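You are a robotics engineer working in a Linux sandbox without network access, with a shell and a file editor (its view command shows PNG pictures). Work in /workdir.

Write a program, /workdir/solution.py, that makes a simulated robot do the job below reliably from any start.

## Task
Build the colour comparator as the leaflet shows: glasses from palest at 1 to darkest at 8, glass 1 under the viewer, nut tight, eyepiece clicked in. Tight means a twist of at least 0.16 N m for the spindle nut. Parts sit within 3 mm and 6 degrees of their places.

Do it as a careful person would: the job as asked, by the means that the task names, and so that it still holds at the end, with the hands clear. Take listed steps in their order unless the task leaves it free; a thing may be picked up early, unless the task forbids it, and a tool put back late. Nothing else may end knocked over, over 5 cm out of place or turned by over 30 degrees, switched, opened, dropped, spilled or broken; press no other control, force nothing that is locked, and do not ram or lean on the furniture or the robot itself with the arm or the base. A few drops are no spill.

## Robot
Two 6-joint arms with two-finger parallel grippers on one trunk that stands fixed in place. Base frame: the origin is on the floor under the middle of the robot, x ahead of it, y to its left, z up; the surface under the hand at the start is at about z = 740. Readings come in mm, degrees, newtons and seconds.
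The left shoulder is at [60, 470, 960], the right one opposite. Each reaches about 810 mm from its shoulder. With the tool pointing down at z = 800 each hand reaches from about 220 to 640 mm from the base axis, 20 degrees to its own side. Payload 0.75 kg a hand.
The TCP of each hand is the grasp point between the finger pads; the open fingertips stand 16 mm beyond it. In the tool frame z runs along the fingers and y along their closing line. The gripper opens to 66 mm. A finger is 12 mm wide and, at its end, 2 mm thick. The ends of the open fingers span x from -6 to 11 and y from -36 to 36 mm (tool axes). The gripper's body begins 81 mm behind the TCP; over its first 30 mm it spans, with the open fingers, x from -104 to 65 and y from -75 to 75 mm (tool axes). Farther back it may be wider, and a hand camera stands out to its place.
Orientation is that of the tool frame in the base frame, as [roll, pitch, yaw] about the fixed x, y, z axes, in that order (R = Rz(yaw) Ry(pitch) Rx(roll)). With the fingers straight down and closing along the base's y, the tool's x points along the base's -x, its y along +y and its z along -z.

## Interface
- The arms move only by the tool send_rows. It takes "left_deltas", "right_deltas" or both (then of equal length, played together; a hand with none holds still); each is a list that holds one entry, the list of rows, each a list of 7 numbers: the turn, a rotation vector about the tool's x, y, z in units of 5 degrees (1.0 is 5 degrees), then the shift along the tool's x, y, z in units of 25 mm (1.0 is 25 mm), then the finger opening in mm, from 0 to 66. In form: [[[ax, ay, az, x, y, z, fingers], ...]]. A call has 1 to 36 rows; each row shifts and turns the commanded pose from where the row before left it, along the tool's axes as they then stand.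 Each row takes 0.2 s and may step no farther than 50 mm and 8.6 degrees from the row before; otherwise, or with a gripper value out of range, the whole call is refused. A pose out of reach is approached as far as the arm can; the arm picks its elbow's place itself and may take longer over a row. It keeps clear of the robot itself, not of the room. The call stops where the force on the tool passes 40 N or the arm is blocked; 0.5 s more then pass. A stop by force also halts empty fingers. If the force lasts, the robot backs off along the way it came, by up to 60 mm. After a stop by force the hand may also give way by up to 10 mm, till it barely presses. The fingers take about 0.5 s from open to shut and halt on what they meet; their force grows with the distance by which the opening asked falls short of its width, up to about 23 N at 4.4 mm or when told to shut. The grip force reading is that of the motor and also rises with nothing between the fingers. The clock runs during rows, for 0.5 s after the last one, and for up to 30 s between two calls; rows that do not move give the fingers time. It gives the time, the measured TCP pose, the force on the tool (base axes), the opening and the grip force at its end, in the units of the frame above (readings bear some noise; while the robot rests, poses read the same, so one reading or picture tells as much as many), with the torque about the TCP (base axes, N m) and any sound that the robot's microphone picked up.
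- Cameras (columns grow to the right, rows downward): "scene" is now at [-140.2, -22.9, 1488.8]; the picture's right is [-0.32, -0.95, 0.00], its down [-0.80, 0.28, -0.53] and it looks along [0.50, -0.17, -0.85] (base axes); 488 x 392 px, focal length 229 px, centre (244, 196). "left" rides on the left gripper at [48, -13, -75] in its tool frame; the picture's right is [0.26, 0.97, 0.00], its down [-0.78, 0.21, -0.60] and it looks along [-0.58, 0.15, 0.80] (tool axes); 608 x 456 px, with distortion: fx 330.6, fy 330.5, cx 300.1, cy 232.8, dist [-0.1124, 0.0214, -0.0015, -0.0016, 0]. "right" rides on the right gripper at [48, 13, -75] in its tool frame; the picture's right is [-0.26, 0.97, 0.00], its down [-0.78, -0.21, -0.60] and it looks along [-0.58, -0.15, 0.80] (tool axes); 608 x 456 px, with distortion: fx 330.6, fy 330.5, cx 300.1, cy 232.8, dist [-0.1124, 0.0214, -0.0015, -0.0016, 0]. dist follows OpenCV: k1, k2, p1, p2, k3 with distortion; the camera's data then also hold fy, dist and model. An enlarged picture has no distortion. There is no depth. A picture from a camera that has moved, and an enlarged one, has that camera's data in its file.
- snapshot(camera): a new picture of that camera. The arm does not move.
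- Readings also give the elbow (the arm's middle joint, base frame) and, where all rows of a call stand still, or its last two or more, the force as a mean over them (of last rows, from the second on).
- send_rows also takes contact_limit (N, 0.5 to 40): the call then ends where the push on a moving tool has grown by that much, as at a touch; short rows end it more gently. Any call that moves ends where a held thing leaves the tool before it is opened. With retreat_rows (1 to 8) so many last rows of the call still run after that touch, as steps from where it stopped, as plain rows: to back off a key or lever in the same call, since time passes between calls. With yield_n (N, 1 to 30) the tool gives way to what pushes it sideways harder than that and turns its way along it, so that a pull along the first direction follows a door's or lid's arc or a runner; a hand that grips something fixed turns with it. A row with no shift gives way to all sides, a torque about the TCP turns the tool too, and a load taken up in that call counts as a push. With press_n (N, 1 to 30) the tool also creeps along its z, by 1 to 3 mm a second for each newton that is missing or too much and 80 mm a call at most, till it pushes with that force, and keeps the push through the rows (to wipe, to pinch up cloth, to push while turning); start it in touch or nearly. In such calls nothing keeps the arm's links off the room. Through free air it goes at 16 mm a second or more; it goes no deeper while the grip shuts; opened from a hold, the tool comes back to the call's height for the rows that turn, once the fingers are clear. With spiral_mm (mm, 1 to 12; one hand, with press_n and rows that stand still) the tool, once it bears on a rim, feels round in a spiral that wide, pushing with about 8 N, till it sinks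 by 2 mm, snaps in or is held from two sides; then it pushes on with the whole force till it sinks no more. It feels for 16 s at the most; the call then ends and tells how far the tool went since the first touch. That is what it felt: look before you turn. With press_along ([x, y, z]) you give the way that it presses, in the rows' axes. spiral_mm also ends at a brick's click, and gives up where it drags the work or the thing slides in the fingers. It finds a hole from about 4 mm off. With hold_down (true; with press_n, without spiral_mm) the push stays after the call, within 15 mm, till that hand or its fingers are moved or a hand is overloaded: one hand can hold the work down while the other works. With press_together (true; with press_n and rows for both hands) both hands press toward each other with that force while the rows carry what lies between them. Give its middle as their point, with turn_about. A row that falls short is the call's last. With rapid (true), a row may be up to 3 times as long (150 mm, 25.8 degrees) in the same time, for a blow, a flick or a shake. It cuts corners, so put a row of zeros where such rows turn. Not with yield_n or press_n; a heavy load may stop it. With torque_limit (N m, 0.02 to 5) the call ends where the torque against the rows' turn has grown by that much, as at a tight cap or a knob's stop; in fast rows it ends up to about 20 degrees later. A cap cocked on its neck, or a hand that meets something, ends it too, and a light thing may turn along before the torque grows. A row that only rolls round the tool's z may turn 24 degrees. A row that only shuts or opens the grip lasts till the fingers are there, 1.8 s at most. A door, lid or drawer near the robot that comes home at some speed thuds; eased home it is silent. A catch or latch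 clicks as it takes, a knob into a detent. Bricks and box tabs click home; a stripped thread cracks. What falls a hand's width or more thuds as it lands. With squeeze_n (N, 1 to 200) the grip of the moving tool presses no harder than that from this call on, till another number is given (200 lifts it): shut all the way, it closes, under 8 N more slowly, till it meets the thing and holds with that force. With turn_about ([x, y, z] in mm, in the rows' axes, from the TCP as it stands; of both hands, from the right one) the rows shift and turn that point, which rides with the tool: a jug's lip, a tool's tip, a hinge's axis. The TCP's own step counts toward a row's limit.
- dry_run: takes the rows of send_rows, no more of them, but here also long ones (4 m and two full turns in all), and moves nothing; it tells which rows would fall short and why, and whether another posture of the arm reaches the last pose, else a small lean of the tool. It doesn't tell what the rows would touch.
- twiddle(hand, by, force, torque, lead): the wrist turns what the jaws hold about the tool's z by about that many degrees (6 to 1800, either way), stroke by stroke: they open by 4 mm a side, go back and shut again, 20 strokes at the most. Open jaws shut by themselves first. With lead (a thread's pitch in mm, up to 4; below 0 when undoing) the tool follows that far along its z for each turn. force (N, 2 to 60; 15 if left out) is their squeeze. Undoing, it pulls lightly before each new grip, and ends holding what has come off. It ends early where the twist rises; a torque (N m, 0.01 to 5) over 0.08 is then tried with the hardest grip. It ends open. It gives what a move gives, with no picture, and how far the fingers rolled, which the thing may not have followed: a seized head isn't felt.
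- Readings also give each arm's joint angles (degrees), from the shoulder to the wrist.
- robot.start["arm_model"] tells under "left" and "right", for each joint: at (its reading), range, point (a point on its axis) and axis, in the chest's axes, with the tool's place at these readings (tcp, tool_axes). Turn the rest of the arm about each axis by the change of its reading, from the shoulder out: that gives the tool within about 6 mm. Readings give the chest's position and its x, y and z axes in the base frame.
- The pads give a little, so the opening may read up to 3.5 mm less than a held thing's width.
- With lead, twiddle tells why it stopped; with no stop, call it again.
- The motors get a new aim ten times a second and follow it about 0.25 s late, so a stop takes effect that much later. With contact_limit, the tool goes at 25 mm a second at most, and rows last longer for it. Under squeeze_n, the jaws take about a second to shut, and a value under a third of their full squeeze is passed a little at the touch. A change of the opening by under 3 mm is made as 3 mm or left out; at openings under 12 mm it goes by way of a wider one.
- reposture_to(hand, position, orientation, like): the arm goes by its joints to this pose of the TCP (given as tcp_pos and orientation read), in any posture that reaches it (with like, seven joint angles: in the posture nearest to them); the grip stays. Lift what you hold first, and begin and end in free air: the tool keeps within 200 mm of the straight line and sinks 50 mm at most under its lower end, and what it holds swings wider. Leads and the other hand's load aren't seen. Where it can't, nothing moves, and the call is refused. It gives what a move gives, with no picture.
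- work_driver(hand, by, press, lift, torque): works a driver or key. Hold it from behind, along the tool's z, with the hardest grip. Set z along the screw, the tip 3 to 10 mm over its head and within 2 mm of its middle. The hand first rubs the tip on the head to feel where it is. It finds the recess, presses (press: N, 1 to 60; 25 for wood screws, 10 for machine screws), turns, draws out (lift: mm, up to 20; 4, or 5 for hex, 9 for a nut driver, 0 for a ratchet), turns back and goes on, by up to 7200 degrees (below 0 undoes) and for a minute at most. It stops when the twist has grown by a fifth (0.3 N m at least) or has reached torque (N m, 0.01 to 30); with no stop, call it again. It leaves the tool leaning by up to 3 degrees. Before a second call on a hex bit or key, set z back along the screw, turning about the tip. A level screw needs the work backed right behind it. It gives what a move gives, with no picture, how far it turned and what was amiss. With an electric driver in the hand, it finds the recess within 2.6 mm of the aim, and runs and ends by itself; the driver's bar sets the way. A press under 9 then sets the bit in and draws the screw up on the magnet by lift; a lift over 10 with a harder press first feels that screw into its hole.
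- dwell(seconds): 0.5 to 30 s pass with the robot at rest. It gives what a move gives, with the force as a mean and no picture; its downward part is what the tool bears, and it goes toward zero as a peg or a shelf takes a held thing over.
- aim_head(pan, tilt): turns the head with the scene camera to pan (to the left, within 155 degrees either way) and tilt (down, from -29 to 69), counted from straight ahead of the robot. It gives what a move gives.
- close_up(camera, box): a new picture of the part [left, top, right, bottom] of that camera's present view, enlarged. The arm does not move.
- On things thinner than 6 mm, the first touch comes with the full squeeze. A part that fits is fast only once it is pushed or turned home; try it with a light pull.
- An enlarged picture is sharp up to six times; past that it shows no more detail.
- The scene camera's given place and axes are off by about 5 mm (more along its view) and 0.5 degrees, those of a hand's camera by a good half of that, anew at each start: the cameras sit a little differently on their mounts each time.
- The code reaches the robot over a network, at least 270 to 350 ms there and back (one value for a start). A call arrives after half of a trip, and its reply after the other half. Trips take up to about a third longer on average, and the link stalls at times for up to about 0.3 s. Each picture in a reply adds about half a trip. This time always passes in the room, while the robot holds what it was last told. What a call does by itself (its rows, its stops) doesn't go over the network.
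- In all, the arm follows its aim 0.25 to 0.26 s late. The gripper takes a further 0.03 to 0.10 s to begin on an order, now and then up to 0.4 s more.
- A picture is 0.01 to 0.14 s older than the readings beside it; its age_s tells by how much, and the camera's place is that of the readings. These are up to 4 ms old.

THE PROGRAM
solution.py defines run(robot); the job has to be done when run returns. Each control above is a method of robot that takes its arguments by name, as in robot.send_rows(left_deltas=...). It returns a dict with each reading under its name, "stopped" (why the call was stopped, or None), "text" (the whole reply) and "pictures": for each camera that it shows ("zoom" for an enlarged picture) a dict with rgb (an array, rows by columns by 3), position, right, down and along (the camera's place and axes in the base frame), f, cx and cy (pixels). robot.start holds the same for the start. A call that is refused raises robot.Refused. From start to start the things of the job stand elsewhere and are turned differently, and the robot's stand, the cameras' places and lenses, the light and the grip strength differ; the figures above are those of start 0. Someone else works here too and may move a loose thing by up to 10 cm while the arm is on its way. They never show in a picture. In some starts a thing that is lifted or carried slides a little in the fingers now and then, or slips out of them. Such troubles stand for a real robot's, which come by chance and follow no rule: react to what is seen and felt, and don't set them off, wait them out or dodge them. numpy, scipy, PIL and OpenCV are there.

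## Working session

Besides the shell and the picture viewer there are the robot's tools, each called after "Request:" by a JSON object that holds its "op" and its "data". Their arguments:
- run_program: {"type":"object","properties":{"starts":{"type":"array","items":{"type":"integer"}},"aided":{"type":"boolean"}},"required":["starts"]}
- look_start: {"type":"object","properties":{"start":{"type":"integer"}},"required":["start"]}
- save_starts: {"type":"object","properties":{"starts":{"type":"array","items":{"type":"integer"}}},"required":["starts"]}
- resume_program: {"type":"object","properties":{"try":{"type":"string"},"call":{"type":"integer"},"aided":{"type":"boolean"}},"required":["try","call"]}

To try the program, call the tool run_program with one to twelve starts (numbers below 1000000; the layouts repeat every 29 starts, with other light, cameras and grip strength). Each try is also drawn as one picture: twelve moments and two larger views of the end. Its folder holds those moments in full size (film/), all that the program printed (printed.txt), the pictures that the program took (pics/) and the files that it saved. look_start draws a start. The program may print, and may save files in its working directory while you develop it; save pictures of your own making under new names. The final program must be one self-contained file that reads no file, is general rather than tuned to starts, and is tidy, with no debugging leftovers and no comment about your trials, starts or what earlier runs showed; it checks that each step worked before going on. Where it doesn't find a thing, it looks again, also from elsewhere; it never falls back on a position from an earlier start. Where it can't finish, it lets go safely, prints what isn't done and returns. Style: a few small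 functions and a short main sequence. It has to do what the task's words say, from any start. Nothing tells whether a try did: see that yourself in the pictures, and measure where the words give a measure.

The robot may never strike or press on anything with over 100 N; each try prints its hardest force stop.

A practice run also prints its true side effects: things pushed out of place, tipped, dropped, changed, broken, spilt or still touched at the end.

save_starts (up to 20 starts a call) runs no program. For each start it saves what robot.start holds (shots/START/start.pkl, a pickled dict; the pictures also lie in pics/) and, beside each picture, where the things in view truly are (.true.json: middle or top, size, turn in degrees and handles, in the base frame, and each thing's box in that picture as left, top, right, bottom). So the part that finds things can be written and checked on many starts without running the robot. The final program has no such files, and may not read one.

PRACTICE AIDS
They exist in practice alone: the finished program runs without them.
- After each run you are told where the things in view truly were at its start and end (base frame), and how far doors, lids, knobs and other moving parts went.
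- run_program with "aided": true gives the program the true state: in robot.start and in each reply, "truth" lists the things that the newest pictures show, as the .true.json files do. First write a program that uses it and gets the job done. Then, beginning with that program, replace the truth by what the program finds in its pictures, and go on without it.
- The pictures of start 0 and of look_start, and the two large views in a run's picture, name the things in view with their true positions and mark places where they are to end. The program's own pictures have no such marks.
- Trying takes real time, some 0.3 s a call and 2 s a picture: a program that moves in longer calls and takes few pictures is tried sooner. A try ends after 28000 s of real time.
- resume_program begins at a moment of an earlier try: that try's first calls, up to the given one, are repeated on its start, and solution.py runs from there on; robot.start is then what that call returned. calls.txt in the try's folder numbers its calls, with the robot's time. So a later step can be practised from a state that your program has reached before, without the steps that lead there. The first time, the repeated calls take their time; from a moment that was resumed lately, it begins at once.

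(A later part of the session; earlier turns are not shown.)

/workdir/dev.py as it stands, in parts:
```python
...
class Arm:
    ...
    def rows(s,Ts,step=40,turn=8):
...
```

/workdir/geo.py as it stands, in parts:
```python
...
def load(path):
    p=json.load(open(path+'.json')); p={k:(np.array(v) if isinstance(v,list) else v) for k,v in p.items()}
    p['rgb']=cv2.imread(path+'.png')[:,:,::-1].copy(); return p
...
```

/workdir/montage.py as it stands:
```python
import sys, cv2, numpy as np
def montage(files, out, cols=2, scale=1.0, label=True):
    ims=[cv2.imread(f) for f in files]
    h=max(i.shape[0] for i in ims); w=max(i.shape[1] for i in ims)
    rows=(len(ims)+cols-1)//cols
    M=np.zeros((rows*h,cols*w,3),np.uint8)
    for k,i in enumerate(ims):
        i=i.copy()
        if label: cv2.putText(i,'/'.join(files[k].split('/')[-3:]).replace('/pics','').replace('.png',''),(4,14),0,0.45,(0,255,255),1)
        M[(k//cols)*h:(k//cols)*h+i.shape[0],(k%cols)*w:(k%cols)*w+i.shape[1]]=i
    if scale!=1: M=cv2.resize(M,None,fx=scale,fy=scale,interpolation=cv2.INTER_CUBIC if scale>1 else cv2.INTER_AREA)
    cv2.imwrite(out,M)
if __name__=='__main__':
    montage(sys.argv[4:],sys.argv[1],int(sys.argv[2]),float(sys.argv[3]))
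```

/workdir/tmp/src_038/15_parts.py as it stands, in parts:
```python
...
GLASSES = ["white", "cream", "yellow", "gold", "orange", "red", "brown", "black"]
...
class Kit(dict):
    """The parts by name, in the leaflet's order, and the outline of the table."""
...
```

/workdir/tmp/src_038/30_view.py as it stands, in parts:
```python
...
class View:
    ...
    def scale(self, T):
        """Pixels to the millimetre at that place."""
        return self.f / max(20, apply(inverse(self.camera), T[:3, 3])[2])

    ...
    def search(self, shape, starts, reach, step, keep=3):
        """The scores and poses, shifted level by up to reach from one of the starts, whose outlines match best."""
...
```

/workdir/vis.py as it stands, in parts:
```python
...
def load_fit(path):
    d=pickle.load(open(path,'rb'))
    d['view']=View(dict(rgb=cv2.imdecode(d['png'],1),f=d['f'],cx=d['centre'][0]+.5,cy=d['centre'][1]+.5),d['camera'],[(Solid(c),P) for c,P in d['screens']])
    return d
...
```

```bash
cd /workdir && grep -A1 -n 'STEP\|TROUBLE' runs/038_start25/out.txt | grep '  base ' | head; for s in 16 17 19 27; do echo == $s; grep -v '^       \|^   find' runs/038_start$s/out.txt | grep -B14 -A3 TROUBLE | cut -c1-150; done | head -120
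```

```text
2-       base 0.80 0.73 0.70 [463.14 -51.78 739.89] 0 -85
25-       base 0.81 0.73 0.70 [508.03 -86.22 739.94] 0 -86
115-       base 0.82 0.73 0.70 [508.04 -86.21 739.94] 0 -86
205-       base 0.81 0.73 0.70 [508.04 -86.21 739.94] 0 -86
293-       base 0.80 0.74 0.70 [508.03 -86.21 739.94] 0 -86
394-       base 0.81 0.74 0.70 [508.03 -86.21 739.94] 0 -86
585-       base 0.81 0.73 0.70 [508.04 -86.22 739.94] 0 -86
684-       base 0.81 0.73 0.70 [508.04 -86.21 739.94] 0 -86
991-       base 0.84 0.74 0.60 [ 444.07 -106.84  739.92] 0 -69
1082-       base 0.84 0.74 0.60 [ 444.07 -106.84  739.92] 0 -69
== 16
  fit125 eyepiece share 0.73 n 114 inn [-0.6 -0.7  1.   0.7  0.7 -0.4] sd [1.  1.  1.2 1.1 1.1 1.5] 0.1s
  fit126 eyepiece share 0.72 n 114 inn [-0.5 -0.7  1.3  1.4  1.4 -0.6] sd [3.  3.  5.3 5.7 5.7 3. ] 0.3s
     lower 12 [ 1.8   0.54  1.46  0.55 -0.19 -0.19] [ 0.7 -0.4  3.5]
     lower 5 [ 0.67  1.03  0.56  0.52  0.09 -0.43] [0.9 1.  3. ]
     lower 1.5 [-0.85 -0.66 -1.23  0.06  0.46 -0.08] [-2.9 -4.2  3.6]
  route eyepiece right (36, 0) cost 2.4 + 6.6 (array([ 400., -105.,  739.]), 0)
  fit127 eyepiece share 0.36 n 153 inn [ 3.2  3.2 -1.3 -0.1 -0.1 -0.7] sd [5.  5.  1.5 1.  1.  3. ] 0.1s
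  fit128 eyepiece share 0.73 n 143 inn [-1.   2.1 -1.6 -0.2 -0.2  0.9] sd [5.  5.  1.5 1.  1.  3. ] 0.1s
  fit129 eyepiece share 0.73 n 143 inn [-1.   2.1 -1.7 -0.3 -0.2  0.9] sd [4.3 4.2 1.7 0.9 0.9 3.1] 0.1s
     lower 38 [-1.35 -1.65 -1.01 -0.02  1.01  0.64] [-12.9  -5.7   4. ]
     lower 28 [-1.2  -0.72 -0.31  0.18  1.44  1.01] [-10.5  -5.9   4.8]
     lower 8 [-0.09 -0.46  0.56  0.4   0.32  0.69] [-3.  -2.6  4. ]
     lower 3 [0.61 0.14 2.67 0.41 0.18 0.22] [-5.2 -2.7  8.5]
     lower 0.3 [ 1.34  0.91  5.51  0.31  0.15 -0.1 ] [-8.4 -5.4 12.8]
TROUBLE the fingers do not get down round the eyepiece
  route eyepiece right (-48, 0) cost 1.8 + 7.3 (array([ 400., -140.,  739.]), 0)
  fit130 eyepiece share 0.40 n 141 inn [ 4.4 -0.2 -0.9  0.   0.1 -1.4] sd [5.  5.  1.5 1.  1.  3. ] 0.1s
  fit131 eyepiece share 0.58 n 118 inn [1.5 4.1 1.3 0.1 0.1 0.3] sd [5.  5.  1.5 1.  1.  3. ] 0.0s
== 17
  seat filter [ 0.47  0.06 -0.98] tilt 0.5 yaw -50.0
CHECKPOINT mount_filter call 188
STEP mount_wheel clock 304.6 call 188 real 335 cpu 43
  glance []
  route wheel left (24, 0) cost 0.6 + 1.1 None
  fit025 wheel    share 0.94 n 444 inn [-3.7 -1.   0.4  0.1  0.1  1. ] sd [4.7 4.4 1.6 0.4 0.5 9. ] 0.4s
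     lower 29.0 [ 1.16  1.2   0.24 -0.2  -0.18  0.25] [11.8 -0.9 -3.2]
     lower 19.0 [ 0.82  1.03  0.65 -0.63 -0.18  0.09] [-0.2 -0.4  3.7]
     lower 8 [-0.79  2.6   0.84 -0.    0.21  0.02] [-1.1  0.4  4.3]
     lower 3 [ 0.8  -0.12  0.6  -0.78 -0.35 -0.33] [ 3.6 -0.2  4.6]
     lower 0.3 [-0.97  0.08 -0.83 -0.86  0.15  0.08] [-7.3  0.8  5. ]
  fit026 base     share 0.94 n 104 inn [ 0.9  0.1 -1.7  0.  -0.1 -0.1] sd [4.6 4.6 1.6 0.4 0.4 3. ] 0.4s
  fit027 wheel    share 0.50 n 353 inn [ 0.5 -0.5 -0.5 -0.4  0.4  1.4] sd [0.8 1.  1.  1.3 1.1 1.4] 0.8s
  fit028 wheel    share 0.38 n 349 inn [ 1.6 -1.8 -0.3 -4.7 -2.7  2.2] sd [2.5 3.5 4.  6.6 4.7 2.8] 0.9s
TROUBLE the wheel is not in the fingers
  fit029 wheel    share 0.44 n 354 inn [ 0.3 -0.8 -0.9 -0.3  0.6  1.1] sd [0.7 1.1 1.  1.4 1.1 1.4] 0.6s
  fit030 wheel    share 0.45 n 354 inn [-0.8 -0.3 -0.3 -1.2  1.7  3.8] sd [2.2 3.7 4.  6.9 4.3 2.8] 0.6s
     lower 12 [ 0.59  1.07  0.31 -0.26  0.2  -0.3 ] [ 3.2 -0.5  4.1]
--
     lower 0.3 [-0.92 -1.67 -3.91 -0.1   0.58  0.39] [ -6.  -10.7   4.2]
  fit043 white    share 0.89 n 73 inn [ 0.1 -0.2 -0.2  0.1  0.  -0.1] sd [0.9 0.9 1.  1.2 1.2 1.4] 0.1s
  fit044 wheel    share 0.95 n 328 inn [-0.9  0.2 -0.7 -0.   0.2 -0. ] sd [4.3 4.3 1.7 0.5 0.5 9. ] 0.3s
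  tab [17  0  0  0  0  0  0  0]
     lower 12 [ 0.29 -1.15 -1.05  0.22  0.07  0.  ] [-3.6 -5.7  3.8]
     lower 8 [-0.37  0.45 -1.52  0.36  0.2   0.48] [-4.7 -5.6  3.2]
     lower 5 [ 0.51 -0.97 -2.21  0.15  0.41  0.17] [ -9.6 -11.1   2.3]
     lower 0.5 [ 0.4  -1.06  0.8   0.21  0.61  0.15] [-5.6 -6.8  4. ]
     lower 3 [ 0.74 -0.3   0.75  0.27  0.53  0.14] [-7.3 -7.5  4.4]
     lower 0.5 [1.   2.01 3.05 0.83 0.37 0.66] [-2.1 -2.2  5.4]
     lower -1.5 [1.31 1.8  4.94 0.96 0.36 0.3 ] [-3.2 -4.5  7. ]
     lower -1.5 [1.16 1.6  4.84 0.29 0.4  0.61] [-8.1 -7.7  5.8]
     lower -1.5 [2.19 1.95 4.47 0.06 1.03 0.15] [-10.9 -10.1  10.5]
     lower -1.5 [ 2.61  2.16  4.67 -0.83  1.28 -0.03] [-6.5 -9.2 10.7]
TROUBLE the white does not go in
  fit045 white    share 0.89 n 73 inn [-1.  -1.  -0.3 -0.1  0.1  0.1] sd [0.5 1.1 1.  1.4 0.9 1.4] 0.1s
     lower 12 [-1.18 -0.33 -2.39  0.13  0.89  0.04] [-12.6  -8.8   4.2]
     lower 5 [ 0.07  0.72 -0.41  0.51  0.46 -0.  ] [-3.6 -2.9  4. ]
== 19
     lower 2.5 [ 0.66  0.64  0.8   0.19 -0.2   0.24] [-6.7 -3.5  2.4]
     lower 0.5 [ 1.05 -0.38  0.6  -0.17 -0.1  -0.31] [-3.4 -1.7  3.2]
     lower 3 [ 1.16  0.32  1.65 -0.1  -0.03 -0.29] [-3.  -2.4  4.3]
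     lower 0.5 [-1.04  0.63 -0.82 -0.19  0.53  0.27] [-8.8 -6.1  2.6]
     lower -1.5 [ 0.27  0.81  1.16 -0.08  0.24 -0.05] [-3.8 -0.9  4.9]
  fit039 wheel    share 0.96 n 393 inn [ 0.3 -0.5  0.5 -0.2  0.1 -2.7] sd [4.3 4.2 1.2 0.4 0.4 9. ] 0.4s
  tab [27  0  0  0  0  0  0  0]
  fit040 white    share 0.90 n 72 inn [ 0.  -0.3  0.3 -0.   0.3 -0. ] sd [1.5 1.5 3.  2.5 2.5 3. ] 0.2s
  seat white [-0.1   0.31  0.26] tilt 0.3 yaw 160.0
CHECKPOINT mount_white call 205
STEP mount_cream clock 334.4 call 205 real 383 cpu 27
  glance [('cream', 0.026), ('red', 0.025), ('brown', 0.039), ('black', 0.038), ('shield', 0.031)]
  route cream left (0, 0) cost 0.0 + 5.5 (array([390.,  35., 739.]), 0)
  fit041 cream    share 0.11 n 94 inn [  6.9 -10.1   2.5   0.3  -0.2  -0. ] sd [4.7 4.3 2.8 1.2 1.2 3.2] 0.0s
TROUBLE the cream is not where it was
  route cream left (12, 0) cost 0.2 + 6.0 (array([390.,  35., 739.]), 0)
  fit042 cream    share 1.00 n 97 inn [-1.8  0.2  0.7  0.1  0.3 -0. ] sd [4.9 4.3 2.7 1.2 1.2 3.2] 0.1s
     lower 24.700000000000003 [-0.16 -0.64  0.8   0.02 -0.11 -0.18] [ 1.7 -1.8  4.5]
== 27
     lower 8 [-0.41 -1.04 -2.3  -0.32  0.61 -0.02] [-7.2 -4.5  4.8]
     lower 3 [-1.33 -1.59 -3.32 -0.42  0.8   0.05] [-13.3  -7.9   5.3]
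  fit015 filter   share 0.92 n 85 inn [-0.5  1.5  0.5  0.7  0.3 -0.2] sd [0.5 1.1 1.1 1.5 1.  1.3] 0.1s
  fit016 base     share 0.77 n 247 inn [ 0.3 -0.2  0.   0.4  0.5 -0.1] sd [4.7 4.7 1.7 0.4 0.5 3. ] 0.4s
     lower 12 [-2.42  1.23 -1.53 -0.05  0.24  0.35] [-14.4  -2.6   4. ]
     lower 8 [-0.47  0.6  -0.24 -0.42 -0.23  0.13] [-6.3 -2.3  4.1]
     lower 5 [ 1.81  0.25  1.21 -0.45 -0.76 -0.3 ] [2.4 1.1 4.5]
     lower 2.5 [ 0.64  0.21  0.62 -0.44 -0.42 -0.25] [-0.1  0.3  3.5]
     lower 0.5 [-0.11  0.29 -0.95 -0.52 -0.12 -0.29] [-8.2 -1.   4.3]
     lower 0.5 [ 0.19  0.81  2.67 -0.54 -0.37 -0.16] [-1.9 -0.9  6.1]
     lower -1.5 [ 0.27  0.83  4.47 -0.49 -0.52 -0.07] [-2.6 -1.2 10.2]
     lower -1.5 [ 0.28  0.95  4.4  -0.82 -0.53  0.27] [-17.1  -4.1  11.3]
     lower -1.5 [ 0.38  1.05  4.2  -0.82 -0.53  0.27] [-12.   -4.9  12.5]
     lower -1.5 [ 0.75  1.1   3.93 -1.09 -0.37  0.23] [-15.7  -5.5  17.2]
TROUBLE the filter does not go in
  fit017 filter   share 0.90 n 86 inn [ 0.2 -1.1 -0.4  0.4  0.3 -0.4] sd [0.5 1.1 1.1 1.5 1.  1.3] 0.1s
     lower 12 [-1.43  1.33 -0.48  0.11  0.4   0.32] [-5.7  0.4  3.2]
     lower 5 [-0.08 -0.91 -0.04 -0.38  0.18 -0.11] [-4.7 -0.5  4.2]
--
STEP mount_nut clock 828.3 call 533 real 995 cpu 51
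  glance []
  route nut right (48, 0) cost 1.5 + 6.9 (array([ 464., -350.,  740.]), 0)
  fit091 nut      share 0.59 n 93 inn [ 8.4 -3.  -1.7 -0.2 -0.4  0.5] sd [5.  5.  1.5 1.  1.  3. ] 0.0s
  fit092 nut      share 0.58 n 113 inn [ 7.2 -2.3 -1.3 -0.3 -0.4 -3.4] sd [5.  5.  1.5 1.  1.  3. ] 0.0s
  fit093 nut      share 0.58 n 112 inn [ 8.2 -3.  -0.5  0.  -0.1 -0.9] sd [4.3 4.1 1.6 0.9 0.9 3.1] 0.0s
  fit094 nut      share 0.66 n 94 inn [-0.  -0.1 -1.8 -0.4 -0.6 -0.9] sd [5.  5.  1.5 1.  1.  3. ] 0.0s
  fit095 nut      share 0.54 n 113 inn [-2.2  1.8 -0.1  0.2  0.4 -1. ] sd [5.  5.  1.5 1.  1.  3. ] 0.1s
  fit096 nut      share 0.60 n 113 inn [-0.2  0.2 -0.4 -0.3 -0.5 -1.7] sd [4.3 4.1 1.6 0.9 0.9 3.1] 0.1s
     lower 27.5 [ 0.7   0.08  0.89 -0.45  0.34  0.74] [ 2.5 -0.5  4.1]
     lower 17.5 [-0.05  0.81  0.08  0.3   0.43  0.42] [-3.5  0.3  4.7]
     lower 8 [-0.16  0.35  0.38 -0.01  0.52 -0.01] [-5.6  0.5  3.7]
     lower 3 [ 1.31  0.02  0.03 -0.14 -0.17 -0.  ] [ 1.9 -0.5  3.7]
     lower 0.3 [ 0.78 -0.18  0.75 -0.09 -0.07  0.01] [1.  0.5 3.7]
TROUBLE the fingers have not shut on the nut
  route nut right (-12, 0) cost 2.1 + 4.5 (array([ 464., -350.,  740.]), 0)
  fit097 nut      share 0.81 n 58 inn [ 1.3  0.6  1.3  0.3 -0.1 -0. ] sd [5.  5.  1.5 1.  1.  3. ] 0.0s
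  fit098 nut      share 0.95 n 57 inn [ 1.1  0.6 -1.8  0.3  0.3  0. ] sd [5.  5.  1.5 1.  1.  3. ] 0.0s
```

```bash
cd /workdir && grep -n '^       nut\|find nut' runs/038_start27/out.txt | cut -c1-90 | head -30; R=runs/038_start; python montage.py tmp/m1.jpg 4 0.6 ${R}27/fit092.jpg ${R}27/fit096.jpg ${R}27/fit098.jpg ${R}27/fit016.jpg ${R}17/fit027.jpg ${R}17/fit044.jpg ${R}16/fit129.jpg ${R}16/fit131.jpg; for s in 16 17 19 20 21 23 24 26 27; do grep -h 'pressed\|rolled\|seat nut\|cinch' runs/038_start$s/out.txt | cut -c1-110 | tr '\n' '|' | sed 's/  */ /g'; echo; done
```

```text
74:       nut 0.44 0.47 0.42 [418.67 274.64 740.  ] 0 0
75:       nut 0.44 0.38 0.42 [423.05 271.74 740.  ] 0 0
76:       nut 0.43 0.50 0.16 [421.25   1.48 740.  ] 0 0
77:       nut 0.80 0.66 0.47 [ 434.45 -365.49  753.66] 88 -33
78:       nut 0.80 0.66 0.47 [ 449.67 -375.49  753.66] 88 147
79:       nut 0.48 0.67 0.47 [ 433.97 -368.17  753.66] 88 -19
80:       nut 0.80 0.65 0.47 [ 449.84 -375.24  753.66] 88 149
81:       nut 0.49 0.37 0.42 [413.43 271.26 753.66] 88 33
82:       nut 0.56 0.39 0.42 [425.27 278.82 753.66] 88 -148
83:   find nut 740 0.68
190:       nut 0.43 0.45 0.41 [418.44 275.12 740.  ] 0 0
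191:       nut 0.38 0.38 0.41 [423.88 272.08 740.  ] 0 0
192:       nut 0.43 0.50 0.16 [421.06   1.74 740.  ] 0 0
193:       nut 0.78 0.66 0.47 [ 434.45 -365.44  753.66] 88 -33
194:       nut 0.82 0.65 0.47 [ 449.65 -375.52  753.66] 88 147
195:       nut 0.42 0.67 0.47 [ 434.02 -368.24  753.66] 88 -19
196:       nut 0.84 0.65 0.47 [ 449.88 -375.23  753.66] 88 149
197:       nut 0.53 0.37 0.41 [413.08 271.62 753.66] 88 26
198:       nut 0.48 0.39 0.41 [425.22 278.77 753.66] 88 -148
199:   find nut 740 0.69
624:       nut 0.70 0.86 0.50 [ 412.85 -326.97  740.  ] 0 0
625:       nut 0.72 0.86 0.50 [ 412.87 -326.99  740.  ] 0 0
626:   find nut 740 0.73
 pressed [364.98 8.02 848.27] [-1.5 3.8 14.1]| rolled [363.28 9.14 845.61] [ 3.3 -4.9 16.9] 0.07| seat nut [-0.3 -0. -1.2] tilt 0.7 yaw -20.0| cinch [0.28]| seat nut [ 0.14 -0.11 -1.04] tilt 1.1 yaw 0.0|
 pressed [421.73 -85. 848.6 ] [ 6.8 8.8 15.1]| rolled [421.85 -83.91 847.89] [14.4 17.6 12.8] 0.04| seat nut [-0.46 -0.38 -1.11] tilt 0.4 yaw -90.0| cinch [0.15 0.25 0.26 0.3 0.34]| seat nut [ 0. -0.09 -0.52] tilt 1.1 yaw -0.0|
 pressed [ 495.58 -204.67 847.06] [-6.7 -5.3 7.8]| rolled [ 496.49 -202.68 845.76] [-0.1 -1.1 6.4] 0.02| seat nut [ 0.67 0.57 -0.64] tilt 0.4 yaw -160.0| cinch [0.18 0.26 0.33 0.31]| seat nut [-0.54 -0.39 -0.93] tilt 0.2 yaw -0.0|
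 pressed [485.07 109.45 847.85] [-3.7 4. 9.7]| rolled [483.56 109.94 847.28] [-5.2 4.1 12.2] 0.08| seat nut [-0.58 0.46 -1.41] tilt 0.3 yaw -120.0| cinch [0.27]| seat nut [-0.02 0.2 -0.17] tilt 1.4 yaw 0.0|
 pressed [437.16 -47.18 849.43] [ 9.4 10. 16.2]| rolled [435.52 -51.13 847.98] [ 4.1 4.6 17. ] 0.08| seat nut [ 0.33 -0.31 -1.16] tilt 0.8 yaw 70.0| cinch [0.36]| seat nut [-0.48 0.44 -1.33] tilt 0.1 yaw 0.0|
 pressed [410.43 -31.1 847.8 ] [-2.3 -1.3 12. ]| rolled [410.69 -28.79 843. ] [ 9.7 12.3 11.7] 0.09| seat nut [ 0.54 -0.06 -1.03] tilt 0.7 yaw 90.0| cinch [0.27]| seat nut [-0.1 0.17 -0.8 ] tilt 1.2 yaw 0.0|
 pressed [427.36 -70.84 845.52] [-2.6 -2. 10.1]| rolled [427.83 -69.11 844.52] [-6.2 -6.1 4.9] 0.07| seat nut [ 0.53 -0.42 -1.07] tilt 0.6 yaw 20.0| cinch [0.18 0.3 0.3 ]| seat nut [-0.36 0.36 -1.28] tilt 0.3 yaw -0.0|
 pressed [484. 199.17 848.34] [ 9.2 -6.2 16.2]| rolled [482.7 199.48 847.75] [10.9 -7.6 15.6] 0.11| seat nut [ 0.44 -0.58 -1.38] tilt 0.4 yaw 100.0| cinch [0.22 0.22 0.24 0.32 0.32]| seat nut [-0.37 0.32 -0.76] tilt 0.7 yaw 0.0|
 pressed [ 522.22 -164.3 847.74] [10. 5.8 12.6]| rolled [ 523.82 -160.79 846.41] [10. 7.5 8.5] 0.13| seat nut [ 0.22 -0.21 -1.22] tilt 0.3 yaw 90.0| cinch [0.26 0.28 0.36]| seat nut [-0.36 0.02 -0.81] tilt 1.0 yaw 0.0|
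```

View /workdir/tmp/m1.jpg

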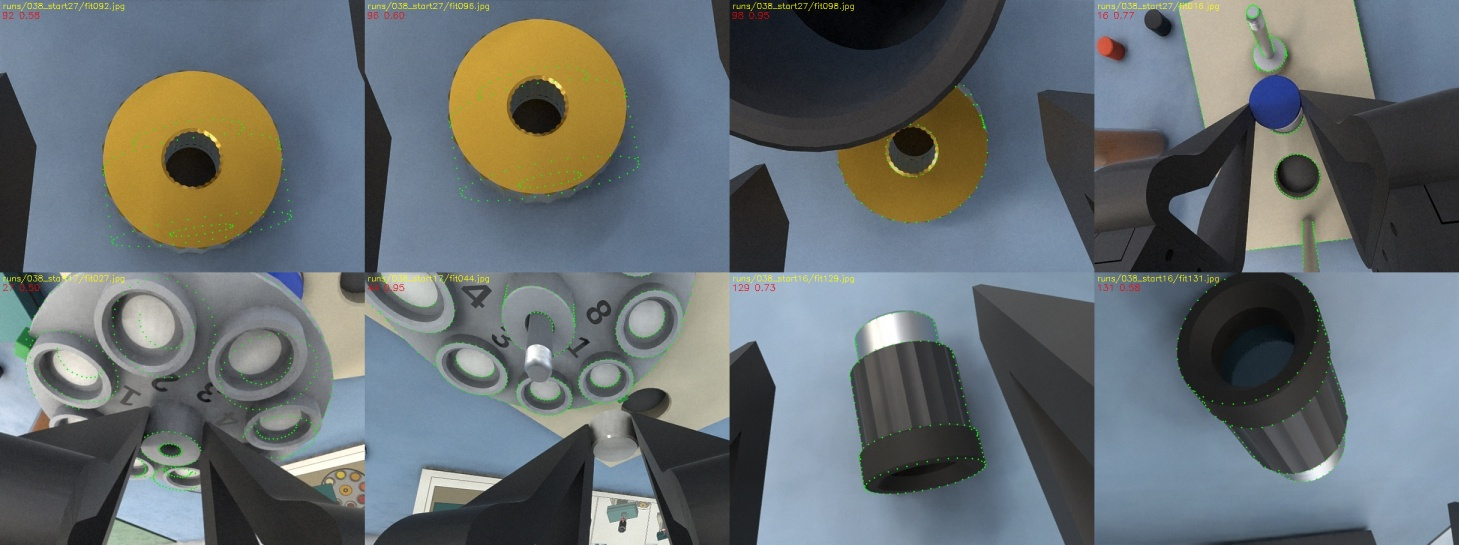

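```bash
cd /workdir && cat > tmp/a.py <<'EOF'
from vis import *
import glob,collections
K=Kit(); rows=[]
for path in sorted(glob.glob('runs/038_start*/fit*.pkl')+glob.glob('runs/037_start*/fit*.pkl')+glob.glob('runs/035_start1[0-4]/fit*.pkl')):
    d=load_fit(path)
    if not d['name'] or d['share']<0.4: continue
    v=d['view']; sh=K[d['name']].shape
    rows.append((path[5:-4],d['name'],d['share'],*[sum(s for s,_ in v.search(sh,[d['T']],0,st,1)) for st in (0.4,0.8)],v.scale(d['T'])))
pickle.dump(rows,open('tmp/sharp.pkl','wb'))
by=collections.defaultdict(list)
for r in rows: by['glass' if r[1] in GLASSES else r[1]].append(r)
for n,rs in by.items():
    a=np.array([r[2:] for r in rs]); print(n,len(rs),'share',np.percentile(a[:,0],[0,2,10,50]),'s.4',np.percentile(a[:,1],[0,2,10,50]),'s.8',np.percentile(a[:,2],[0,2,10,50]))
for r in sorted(rows,key=lambda r:r[3])[:70]: print(r[0],r[1],np.round(r[2:],2))
EOF
time python - < tmp/a.py; cat > tmp/b.py <<'EOF'
import pickle,glob,numpy as np
for run in sorted(glob.glob('/workdir/runs/038_start*')):
    C=pickle.load(open(run+'/calls.pkl','rb'))
    print(run[-7:],[round(c['reply'][[k for k in c['args'] if k.endswith('deltas')][0][:-6]+'moment'][2],2) for c in C if c['args'].get('torque_limit')==0.1])
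EOF
python - < tmp/b.py
```

```text
base 668 share [0.52 0.7  0.75 0.84] s.4 [0.42 0.66 0.72 0.8 ] s.8 [0.42 0.66 0.72 0.8 ]
glass 396 share [0.47 0.64 0.77 0.91] s.4 [0.57 0.65 0.74 0.85] s.8 [0.47 0.59 0.68 0.86]
filter 59 share [0.65 0.67 0.78 0.91] s.4 [0.8  0.8  0.81 0.85] s.8 [0.72 0.77 0.81 0.89]
wheel 378 share [0.44 0.81 0.87 0.93] s.4 [0.33 0.67 0.71 0.8 ] s.8 [0.41 0.69 0.73 0.82]
cover 48 share [0.76 0.8  0.85 0.95] s.4 [0.74 0.76 0.79 0.9 ] s.8 [0.72 0.75 0.78 0.9 ]
nut 141 share [0.44 0.51 0.59 0.84] s.4 [0.09 0.14 0.55 0.78] s.8 [0.09 0.2  0.57 0.78]
cell 41 share [0.75 0.75 0.79 0.86] s.4 [0.68 0.68 0.72 0.77] s.8 [0.69 0.72 0.76 0.8 ]
shield 55 share [0.52 0.58 0.59 0.71] s.4 [0.6  0.61 0.64 0.7 ] s.8 [0.67 0.69 0.74 0.8 ]
viewer 112 share [0.61 0.65 0.73 0.85] s.4 [0.62 0.65 0.73 0.8 ] s.8 [0.62 0.7  0.75 0.84]
eyepiece 132 share [0.45 0.46 0.59 0.74] s.4 [0.25 0.34 0.62 0.78] s.8 [0.43 0.55 0.63 0.8 ]
035_start12/fit086 nut [0.44 0.09 0.09 2.19]
038_start27/fit095 nut [ 0.54  0.11  0.15 10.72]
038_start27/fit092 nut [ 0.58  0.11  0.18 10.74]
038_start27/fit096 nut [ 0.6   0.15  0.24 10.71]
038_start27/fit093 nut [ 0.58  0.18  0.26 10.81]
038_start27/fit091 nut [ 0.59  0.2   0.26 10.8 ]
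035_start12/fit090 nut [0.48 0.2  0.2  1.58]
038_start27/fit094 nut [ 0.66  0.21  0.26 10.69]
035_start12/fit088 nut [0.51 0.24 0.24 2.06]
038_start20/fit125 eyepiece [0.53 0.25 0.55 8.45]
038_start27/fit129 eyepiece [0.59 0.26 0.54 8.56]
035_start12/fit084 nut [0.51 0.3  0.42 3.15]
038_start26/fit136 eyepiece [0.46 0.32 0.59 9.34]
038_start17/fit029 wheel [0.44 0.33 0.41 3.84]
035_start14/fit101 nut [0.57 0.33 0.33 2.8 ]
038_start17/fit141 eyepiece [0.55 0.35 0.58 7.44]
038_start17/fit027 wheel [0.5  0.35 0.43 3.84]
038_start20/fit130 eyepiece [0.51 0.36 0.62 7.64]
038_start23/fit127 eyepiece [ 0.46  0.39  0.54 10.09]
038_start17/fit030 wheel [0.45 0.39 0.49 3.89]
038_start19/fit120 eyepiece [0.45 0.41 0.43 6.5 ]
038_start24/fit038 base [0.71 0.42 0.42 2.  ]
038_start27/fit134 eyepiece [0.59 0.42 0.64 8.18]
038_start26/fit140 eyepiece [0.49 0.43 0.65 7.69]
038_start26/fit133 eyepiece [ 0.46  0.44  0.59 10.02]
038_start21/fit115 eyepiece [0.45 0.44 0.66 8.19]
038_start27/fit138 eyepiece [0.6  0.49 0.62 6.93]
037_start14/fit003 nut [0.59 0.53 0.73 8.66]
037_start14/fit075 nut [ 0.82  0.54  0.57 10.55]
037_start14/fit043 nut [0.72 0.55 0.55 1.99]
037_start14/fit072 nut [ 0.82  0.55  0.57 10.56]
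038_start27/fit097 nut [0.81 0.56 0.55 9.26]
038_start16/fit009 base [0.52 0.56 0.56 1.59]
035_start13/fit022 eyepiece [0.61 0.56 0.56 6.88]
037_start14/fit019 nut [0.73 0.56 0.56 1.99]
038_start16/fit090 nut [0.58 0.57 0.61 9.35]
038_start17/fit108 nut [0.74 0.57 0.61 9.24]
038_start21/fit081 nut [0.64 0.57 0.61 9.19]
038_start27/fit145 base [0.79 0.57 0.57 1.36]
038_start17/fit043 white [ 0.89  0.57  0.47 11.35]
038_start27/fit101 nut [0.71 0.58 0.62 9.17]
038_start17/fit131 base [0.77 0.58 0.58 1.33]
038_start24/fit099 nut [0.65 0.58 0.62 9.33]
038_start24/fit103 nut [0.6  0.58 0.62 9.2 ]
037_start14/fit047 nut [0.74 0.58 0.58 2.02]
038_start23/fit016 nut [0.59 0.58 0.61 9.53]
038_start20/fit089 nut [0.77 0.59 0.71 9.26]
038_start18/fit036 white [ 0.84  0.59  0.48 11.15]
038_start23/fit093 nut [0.57 0.59 0.62 9.45]
035_start12/fit072 black [0.79 0.59 0.56 4.23]
038_start20/fit093 nut [0.64 0.59 0.63 9.22]
038_start21/fit126 base [0.61 0.59 0.59 1.52]
038_start26/fit088 nut [0.61 0.6  0.62 9.44]
038_start19/fit093 nut [0.63 0.6  0.62 9.38]
038_start16/fit010 base [0.55 0.6  0.6  1.42]
035_start13/fit115 shield [0.52 0.6  0.77 4.22]
038_start21/fit097 shield [0.73 0.61 0.76 4.27]
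038_start17/fit097 black [0.76 0.61 0.57 4.17]
038_start27/fit117 shield [0.69 0.61 0.73 4.09]
038_start26/fit130 eyepiece [0.66 0.61 0.63 6.85]
035_start13/fit047 white [ 0.94  0.62  0.53 11.42]
038_start21/fit099 shield [0.62 0.62 0.76 4.07]
038_start16/fit011 base [0.56 0.62 0.62 1.71]
038_start21/fit127 viewer [0.95 0.62 0.62 1.99]
037_start14/fit023 nut [0.74 0.62 0.62 2.02]
035_start12/fit097 base [0.72 0.62 0.62 1.72]
038_start16/fit120 eyepiece [0.67 0.62 0.65 6.74]
038_start24/fit018 nut [0.66 0.62 0.66 9.51]
035_start12/fit111 base [0.72 0.63 0.63 1.71]
037_start14/fit002 nut [0.69 0.63 0.75 8.17]
start16 [0.04, 0.02, 0.08, 0.08, 0.09, 0.04, 0.06, -0.28]
start17 [0.05, -0.01, 0.04, 0.02, 0.02, -0.01, 0.08, -0.16]
start18 []
start19 [0.07, 0.01, 0.05, 0.04, 0.09, 0.12, 0.07, -0.23]
start20 [0.04, 0.05, 0.06, 0.01, 0.03, 0.04, 0.06, -0.25]
start21 [0.02, 0.03, 0.04, 0.03, -0.01, 0.03, 0.04, -0.16]
start22 []
start23 [0.07, 0.05, 0.02, 0.04, 0.08, 0.05, 0.03, -0.2]
start24 [0.01, 0.0, -0.01, 0.12, 0.09, 0.05, 0.04, -0.31]
start25 []
start26 [0.07, 0.05, 0.08, 0.08, 0.03, 0.08, 0.07, -0.25]
start27 [0.12, 0.05, 0.06, 0.05, 0.05, 0.09, 0.09, -0.2]
real	1m23.258s
user	1m16.490s
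sys	0m5.601s
```

```bash
cd /workdir && cat > tmp/b.py <<'EOF'
import pickle,glob,numpy as np
for run in ('038_start16','038_start17','038_start24'):
    C=pickle.load(open('/workdir/runs/'+run+'/calls.pkl','rb'))
    k=max(i for i,c in enumerate(C) if c['args'].get('torque_limit')==0.1)
    side=[a for a in C[k]['args'] if a.endswith('deltas')][0][:-7]
    for c in C[k-1:k+9]:
        r=c['reply']
        if c['name']=='send_rows': print(c['n'],r['clock'],len(c['args'][side+'_deltas'][0]),'roll cmd %.1f'%(5*sum(x[2] for x in c['args'][side+'_deltas'][0])),'j6',r[side+'_joint angles'][-1],'M',r[side+'_moment'],'w',r[side+'_width'],r[side+'_finger_force'],r['stopped'])
    print(C[k]['reply']['text'][:600])
EOF
python - < tmp/b.py
```

```text
630 1098.5 1 roll cmd 0.0 j6 134.5 M [-0.17, -0.21, 0.0] w 26.2 32.6 None
631 1103.3 34 roll cmd 270.0 j6 23.5 M [-0.21, -0.02, -0.28] w 26.2 33.1 stopped in row 16 (left hand): the torque grew by the amount asked; the commanded pose is now the measured one
632 1104.3 1 roll cmd 2.5 j6 23.5 M [0.24, 0.22, 0.28] w 26.2 33.3 None
633 1105.5 1 roll cmd -2.5 j6 23.7 M [-0.42, -0.05, -0.17] w 26.2 32.9 None
634 1106.8 2 roll cmd -0.2 j6 24.0 M [-0.44, 0.02, -0.21] w 26.2 33.0 None
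635 1108.0 1 roll cmd 0.0 j6 25.0 M [-0.3, -0.13, -0.03] w 38.2 0.0 None
636 1109.9 5 roll cmd -1.2 j6 26.2 M [-0.23, -0.26, 0.02] w 38.2 0.1 None
638 1115.5 17 roll cmd -27.5 j6 -14.3 M [0.04, -0.33, 0.03] w 66.0 0.1 None
clock: 1103.3
left_tcp_pos: [361.6, 17.6, 841.6]
left_orientation: [180.0, -3.4, 148.0]
left_contact_force: [-0.5, 0.8, -1.3]
left_moment: [-0.21, -0.02, -0.28]
left_width: 26.2
left_finger_force: 33.1
left_joint angles: [55.8, 48.4, 0.0, 55.8, 1.4, 79.0, 23.5]
left_elbow: [207.9, 252.1, 1115.0]
right_tcp_pos: [321.5, -525.7, 998.0]
right_orientation: [-179.8, -2.9, -175.9]
right_contact_force: [-0.1, 0.2, -0.6]
right_moment: [0.0, -0.02, -0.02]
right_width: 65.8
right_finger_force: 0.0
right_joint angles: [-11.3, -14.1, 0.0, 117.2, -0.9, 79.6, -15.2]
right_elbow: [44.8, -466.9, 1265.1]
left j
731 1298.5 1 roll cmd 0.0 j6 -135.4 M [-0.29, 0.22, 0.0] w 26.3 28.3 None
732 1303.2 34 roll cmd 270.4 j6 -44.8 M [0.07, -0.17, -0.16] w 26.3 28.3 stopped in row 13 (right hand): the torque grew by the amount asked; the commanded pose is now the measured one
733 1304.2 1 roll cmd 2.5 j6 -44.0 M [0.22, -0.22, 0.15] w 26.3 27.8 None
734 1305.3 1 roll cmd 2.5 j6 -42.0 M [-0.24, 0.05, 0.25] w 26.3 27.4 None
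735 1306.4 1 roll cmd 2.5 j6 -39.6 M [0.01, -0.16, 0.26] w 26.3 28.2 None
736 1307.4 1 roll cmd 2.5 j6 -37.2 M [-0.2, -0.12, 0.3] w 26.3 28.2 None
737 1308.5 1 roll cmd 2.5 j6 -34.7 M [-0.26, -0.03, 0.34] w 26.3 28.0 None
738 1309.6 1 roll cmd -2.4 j6 -34.7 M [0.23, -0.3, -0.07] w 26.3 28.1 None
739 1310.8 2 roll cmd -0.1 j6 -35.0 M [0.14, -0.19, -0.13] w 26.3 28.1 None
740 1312.1 1 roll cmd 0.0 j6 -35.2 M [0.2, -0.14, -0.05] w 38.5 0.1 None
clock: 1303.2
left_tcp_pos: [325.8, 527.5, 992.0]
left_orientation: [179.3, -1.2, 175.9]
left_contact_force: [0.0, 0.4, 0.1]
left_moment: [-0.01, -0.02, -0.02]
left_width: 65.9
left_finger_force: 0.0
left_joint angles: [-11.4, -14.1, 0.0, 118.3, -1.0, 76.8, -15.3]
left_elbow: [45.0, 467.0, 1265.0]
right_tcp_pos: [421.5, -83.7, 846.3]
right_orientation: [-178.8, -0.9, -87.3]
right_contact_force: [-2.9, -2.7, -1.7]
right_moment: [0.07, -0.17, -0.16]
right_width: 26.3
right_finger_force: 28.3
right_joint angles: [47.5, 41.9, 0.0, 67.1, -1.6, 70.8, -44.8]
right_elbow: [225.1, -290.1, 1143.9]
right
739 1298.0 1 roll cmd 0.0 j6 -135.0 M [0.07, 0.06, 0.07] w 26.2 33.1 None
740 1301.5 34 roll cmd 270.0 j6 -42.6 M [0.28, -0.27, -0.31] w 26.2 32.7 stopped in row 13 (right hand): the torque grew by the amount asked; the commanded pose is now the measured one
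741 1302.6 1 roll cmd 2.5 j6 -42.4 M [-0.06, -0.03, 0.18] w 26.2 33.3 None
742 1303.6 1 roll cmd 2.5 j6 -40.2 M [0.24, -0.11, 0.3] w 26.2 33.0 None
743 1304.7 1 roll cmd 2.5 j6 -37.8 M [0.27, -0.05, 0.3] w 26.2 33.2 None
744 1305.8 1 roll cmd -2.8 j6 -38.6 M [-0.07, -0.1, -0.21] w 26.2 33.2 None
745 1307.0 2 roll cmd -0.7 j6 -38.8 M [0.28, -0.23, -0.22] w 26.2 32.9 None
746 1308.2 1 roll cmd 0.0 j6 -39.4 M [0.24, -0.18, -0.07] w 38.1 0.1 None
747 1310.0 5 roll cmd -1.3 j6 -40.6 M [0.32, -0.19, -0.06] w 38.1 0.0 None
clock: 1301.5
left_tcp_pos: [324.7, 526.0, 1007.1]
left_orientation: [-179.9, -2.0, 179.7]
left_contact_force: [-0.4, 0.0, 0.0]
left_moment: [0.03, -0.01, 0.06]
left_width: 65.6
left_finger_force: 0.1
left_joint angles: [-11.7, -14.3, 0.0, 115.6, -0.4, 80.8, -12.0]
left_elbow: [44.1, 467.2, 1264.9]
right_tcp_pos: [425.1, -65.9, 842.4]
right_orientation: [177.5, 2.4, -91.9]
right_contact_force: [-10.9, -10.4, 0.0]
right_moment: [0.28, -0.27, -0.31]
right_width: 26.2
right_finger_force: 32.7
right_joint angles: [46.6, 45.7, 0.0, 60.7, 3.6, 73.5, -42.6]
right_elbow: [235.9, -284.1, 1127.0]
right 
```

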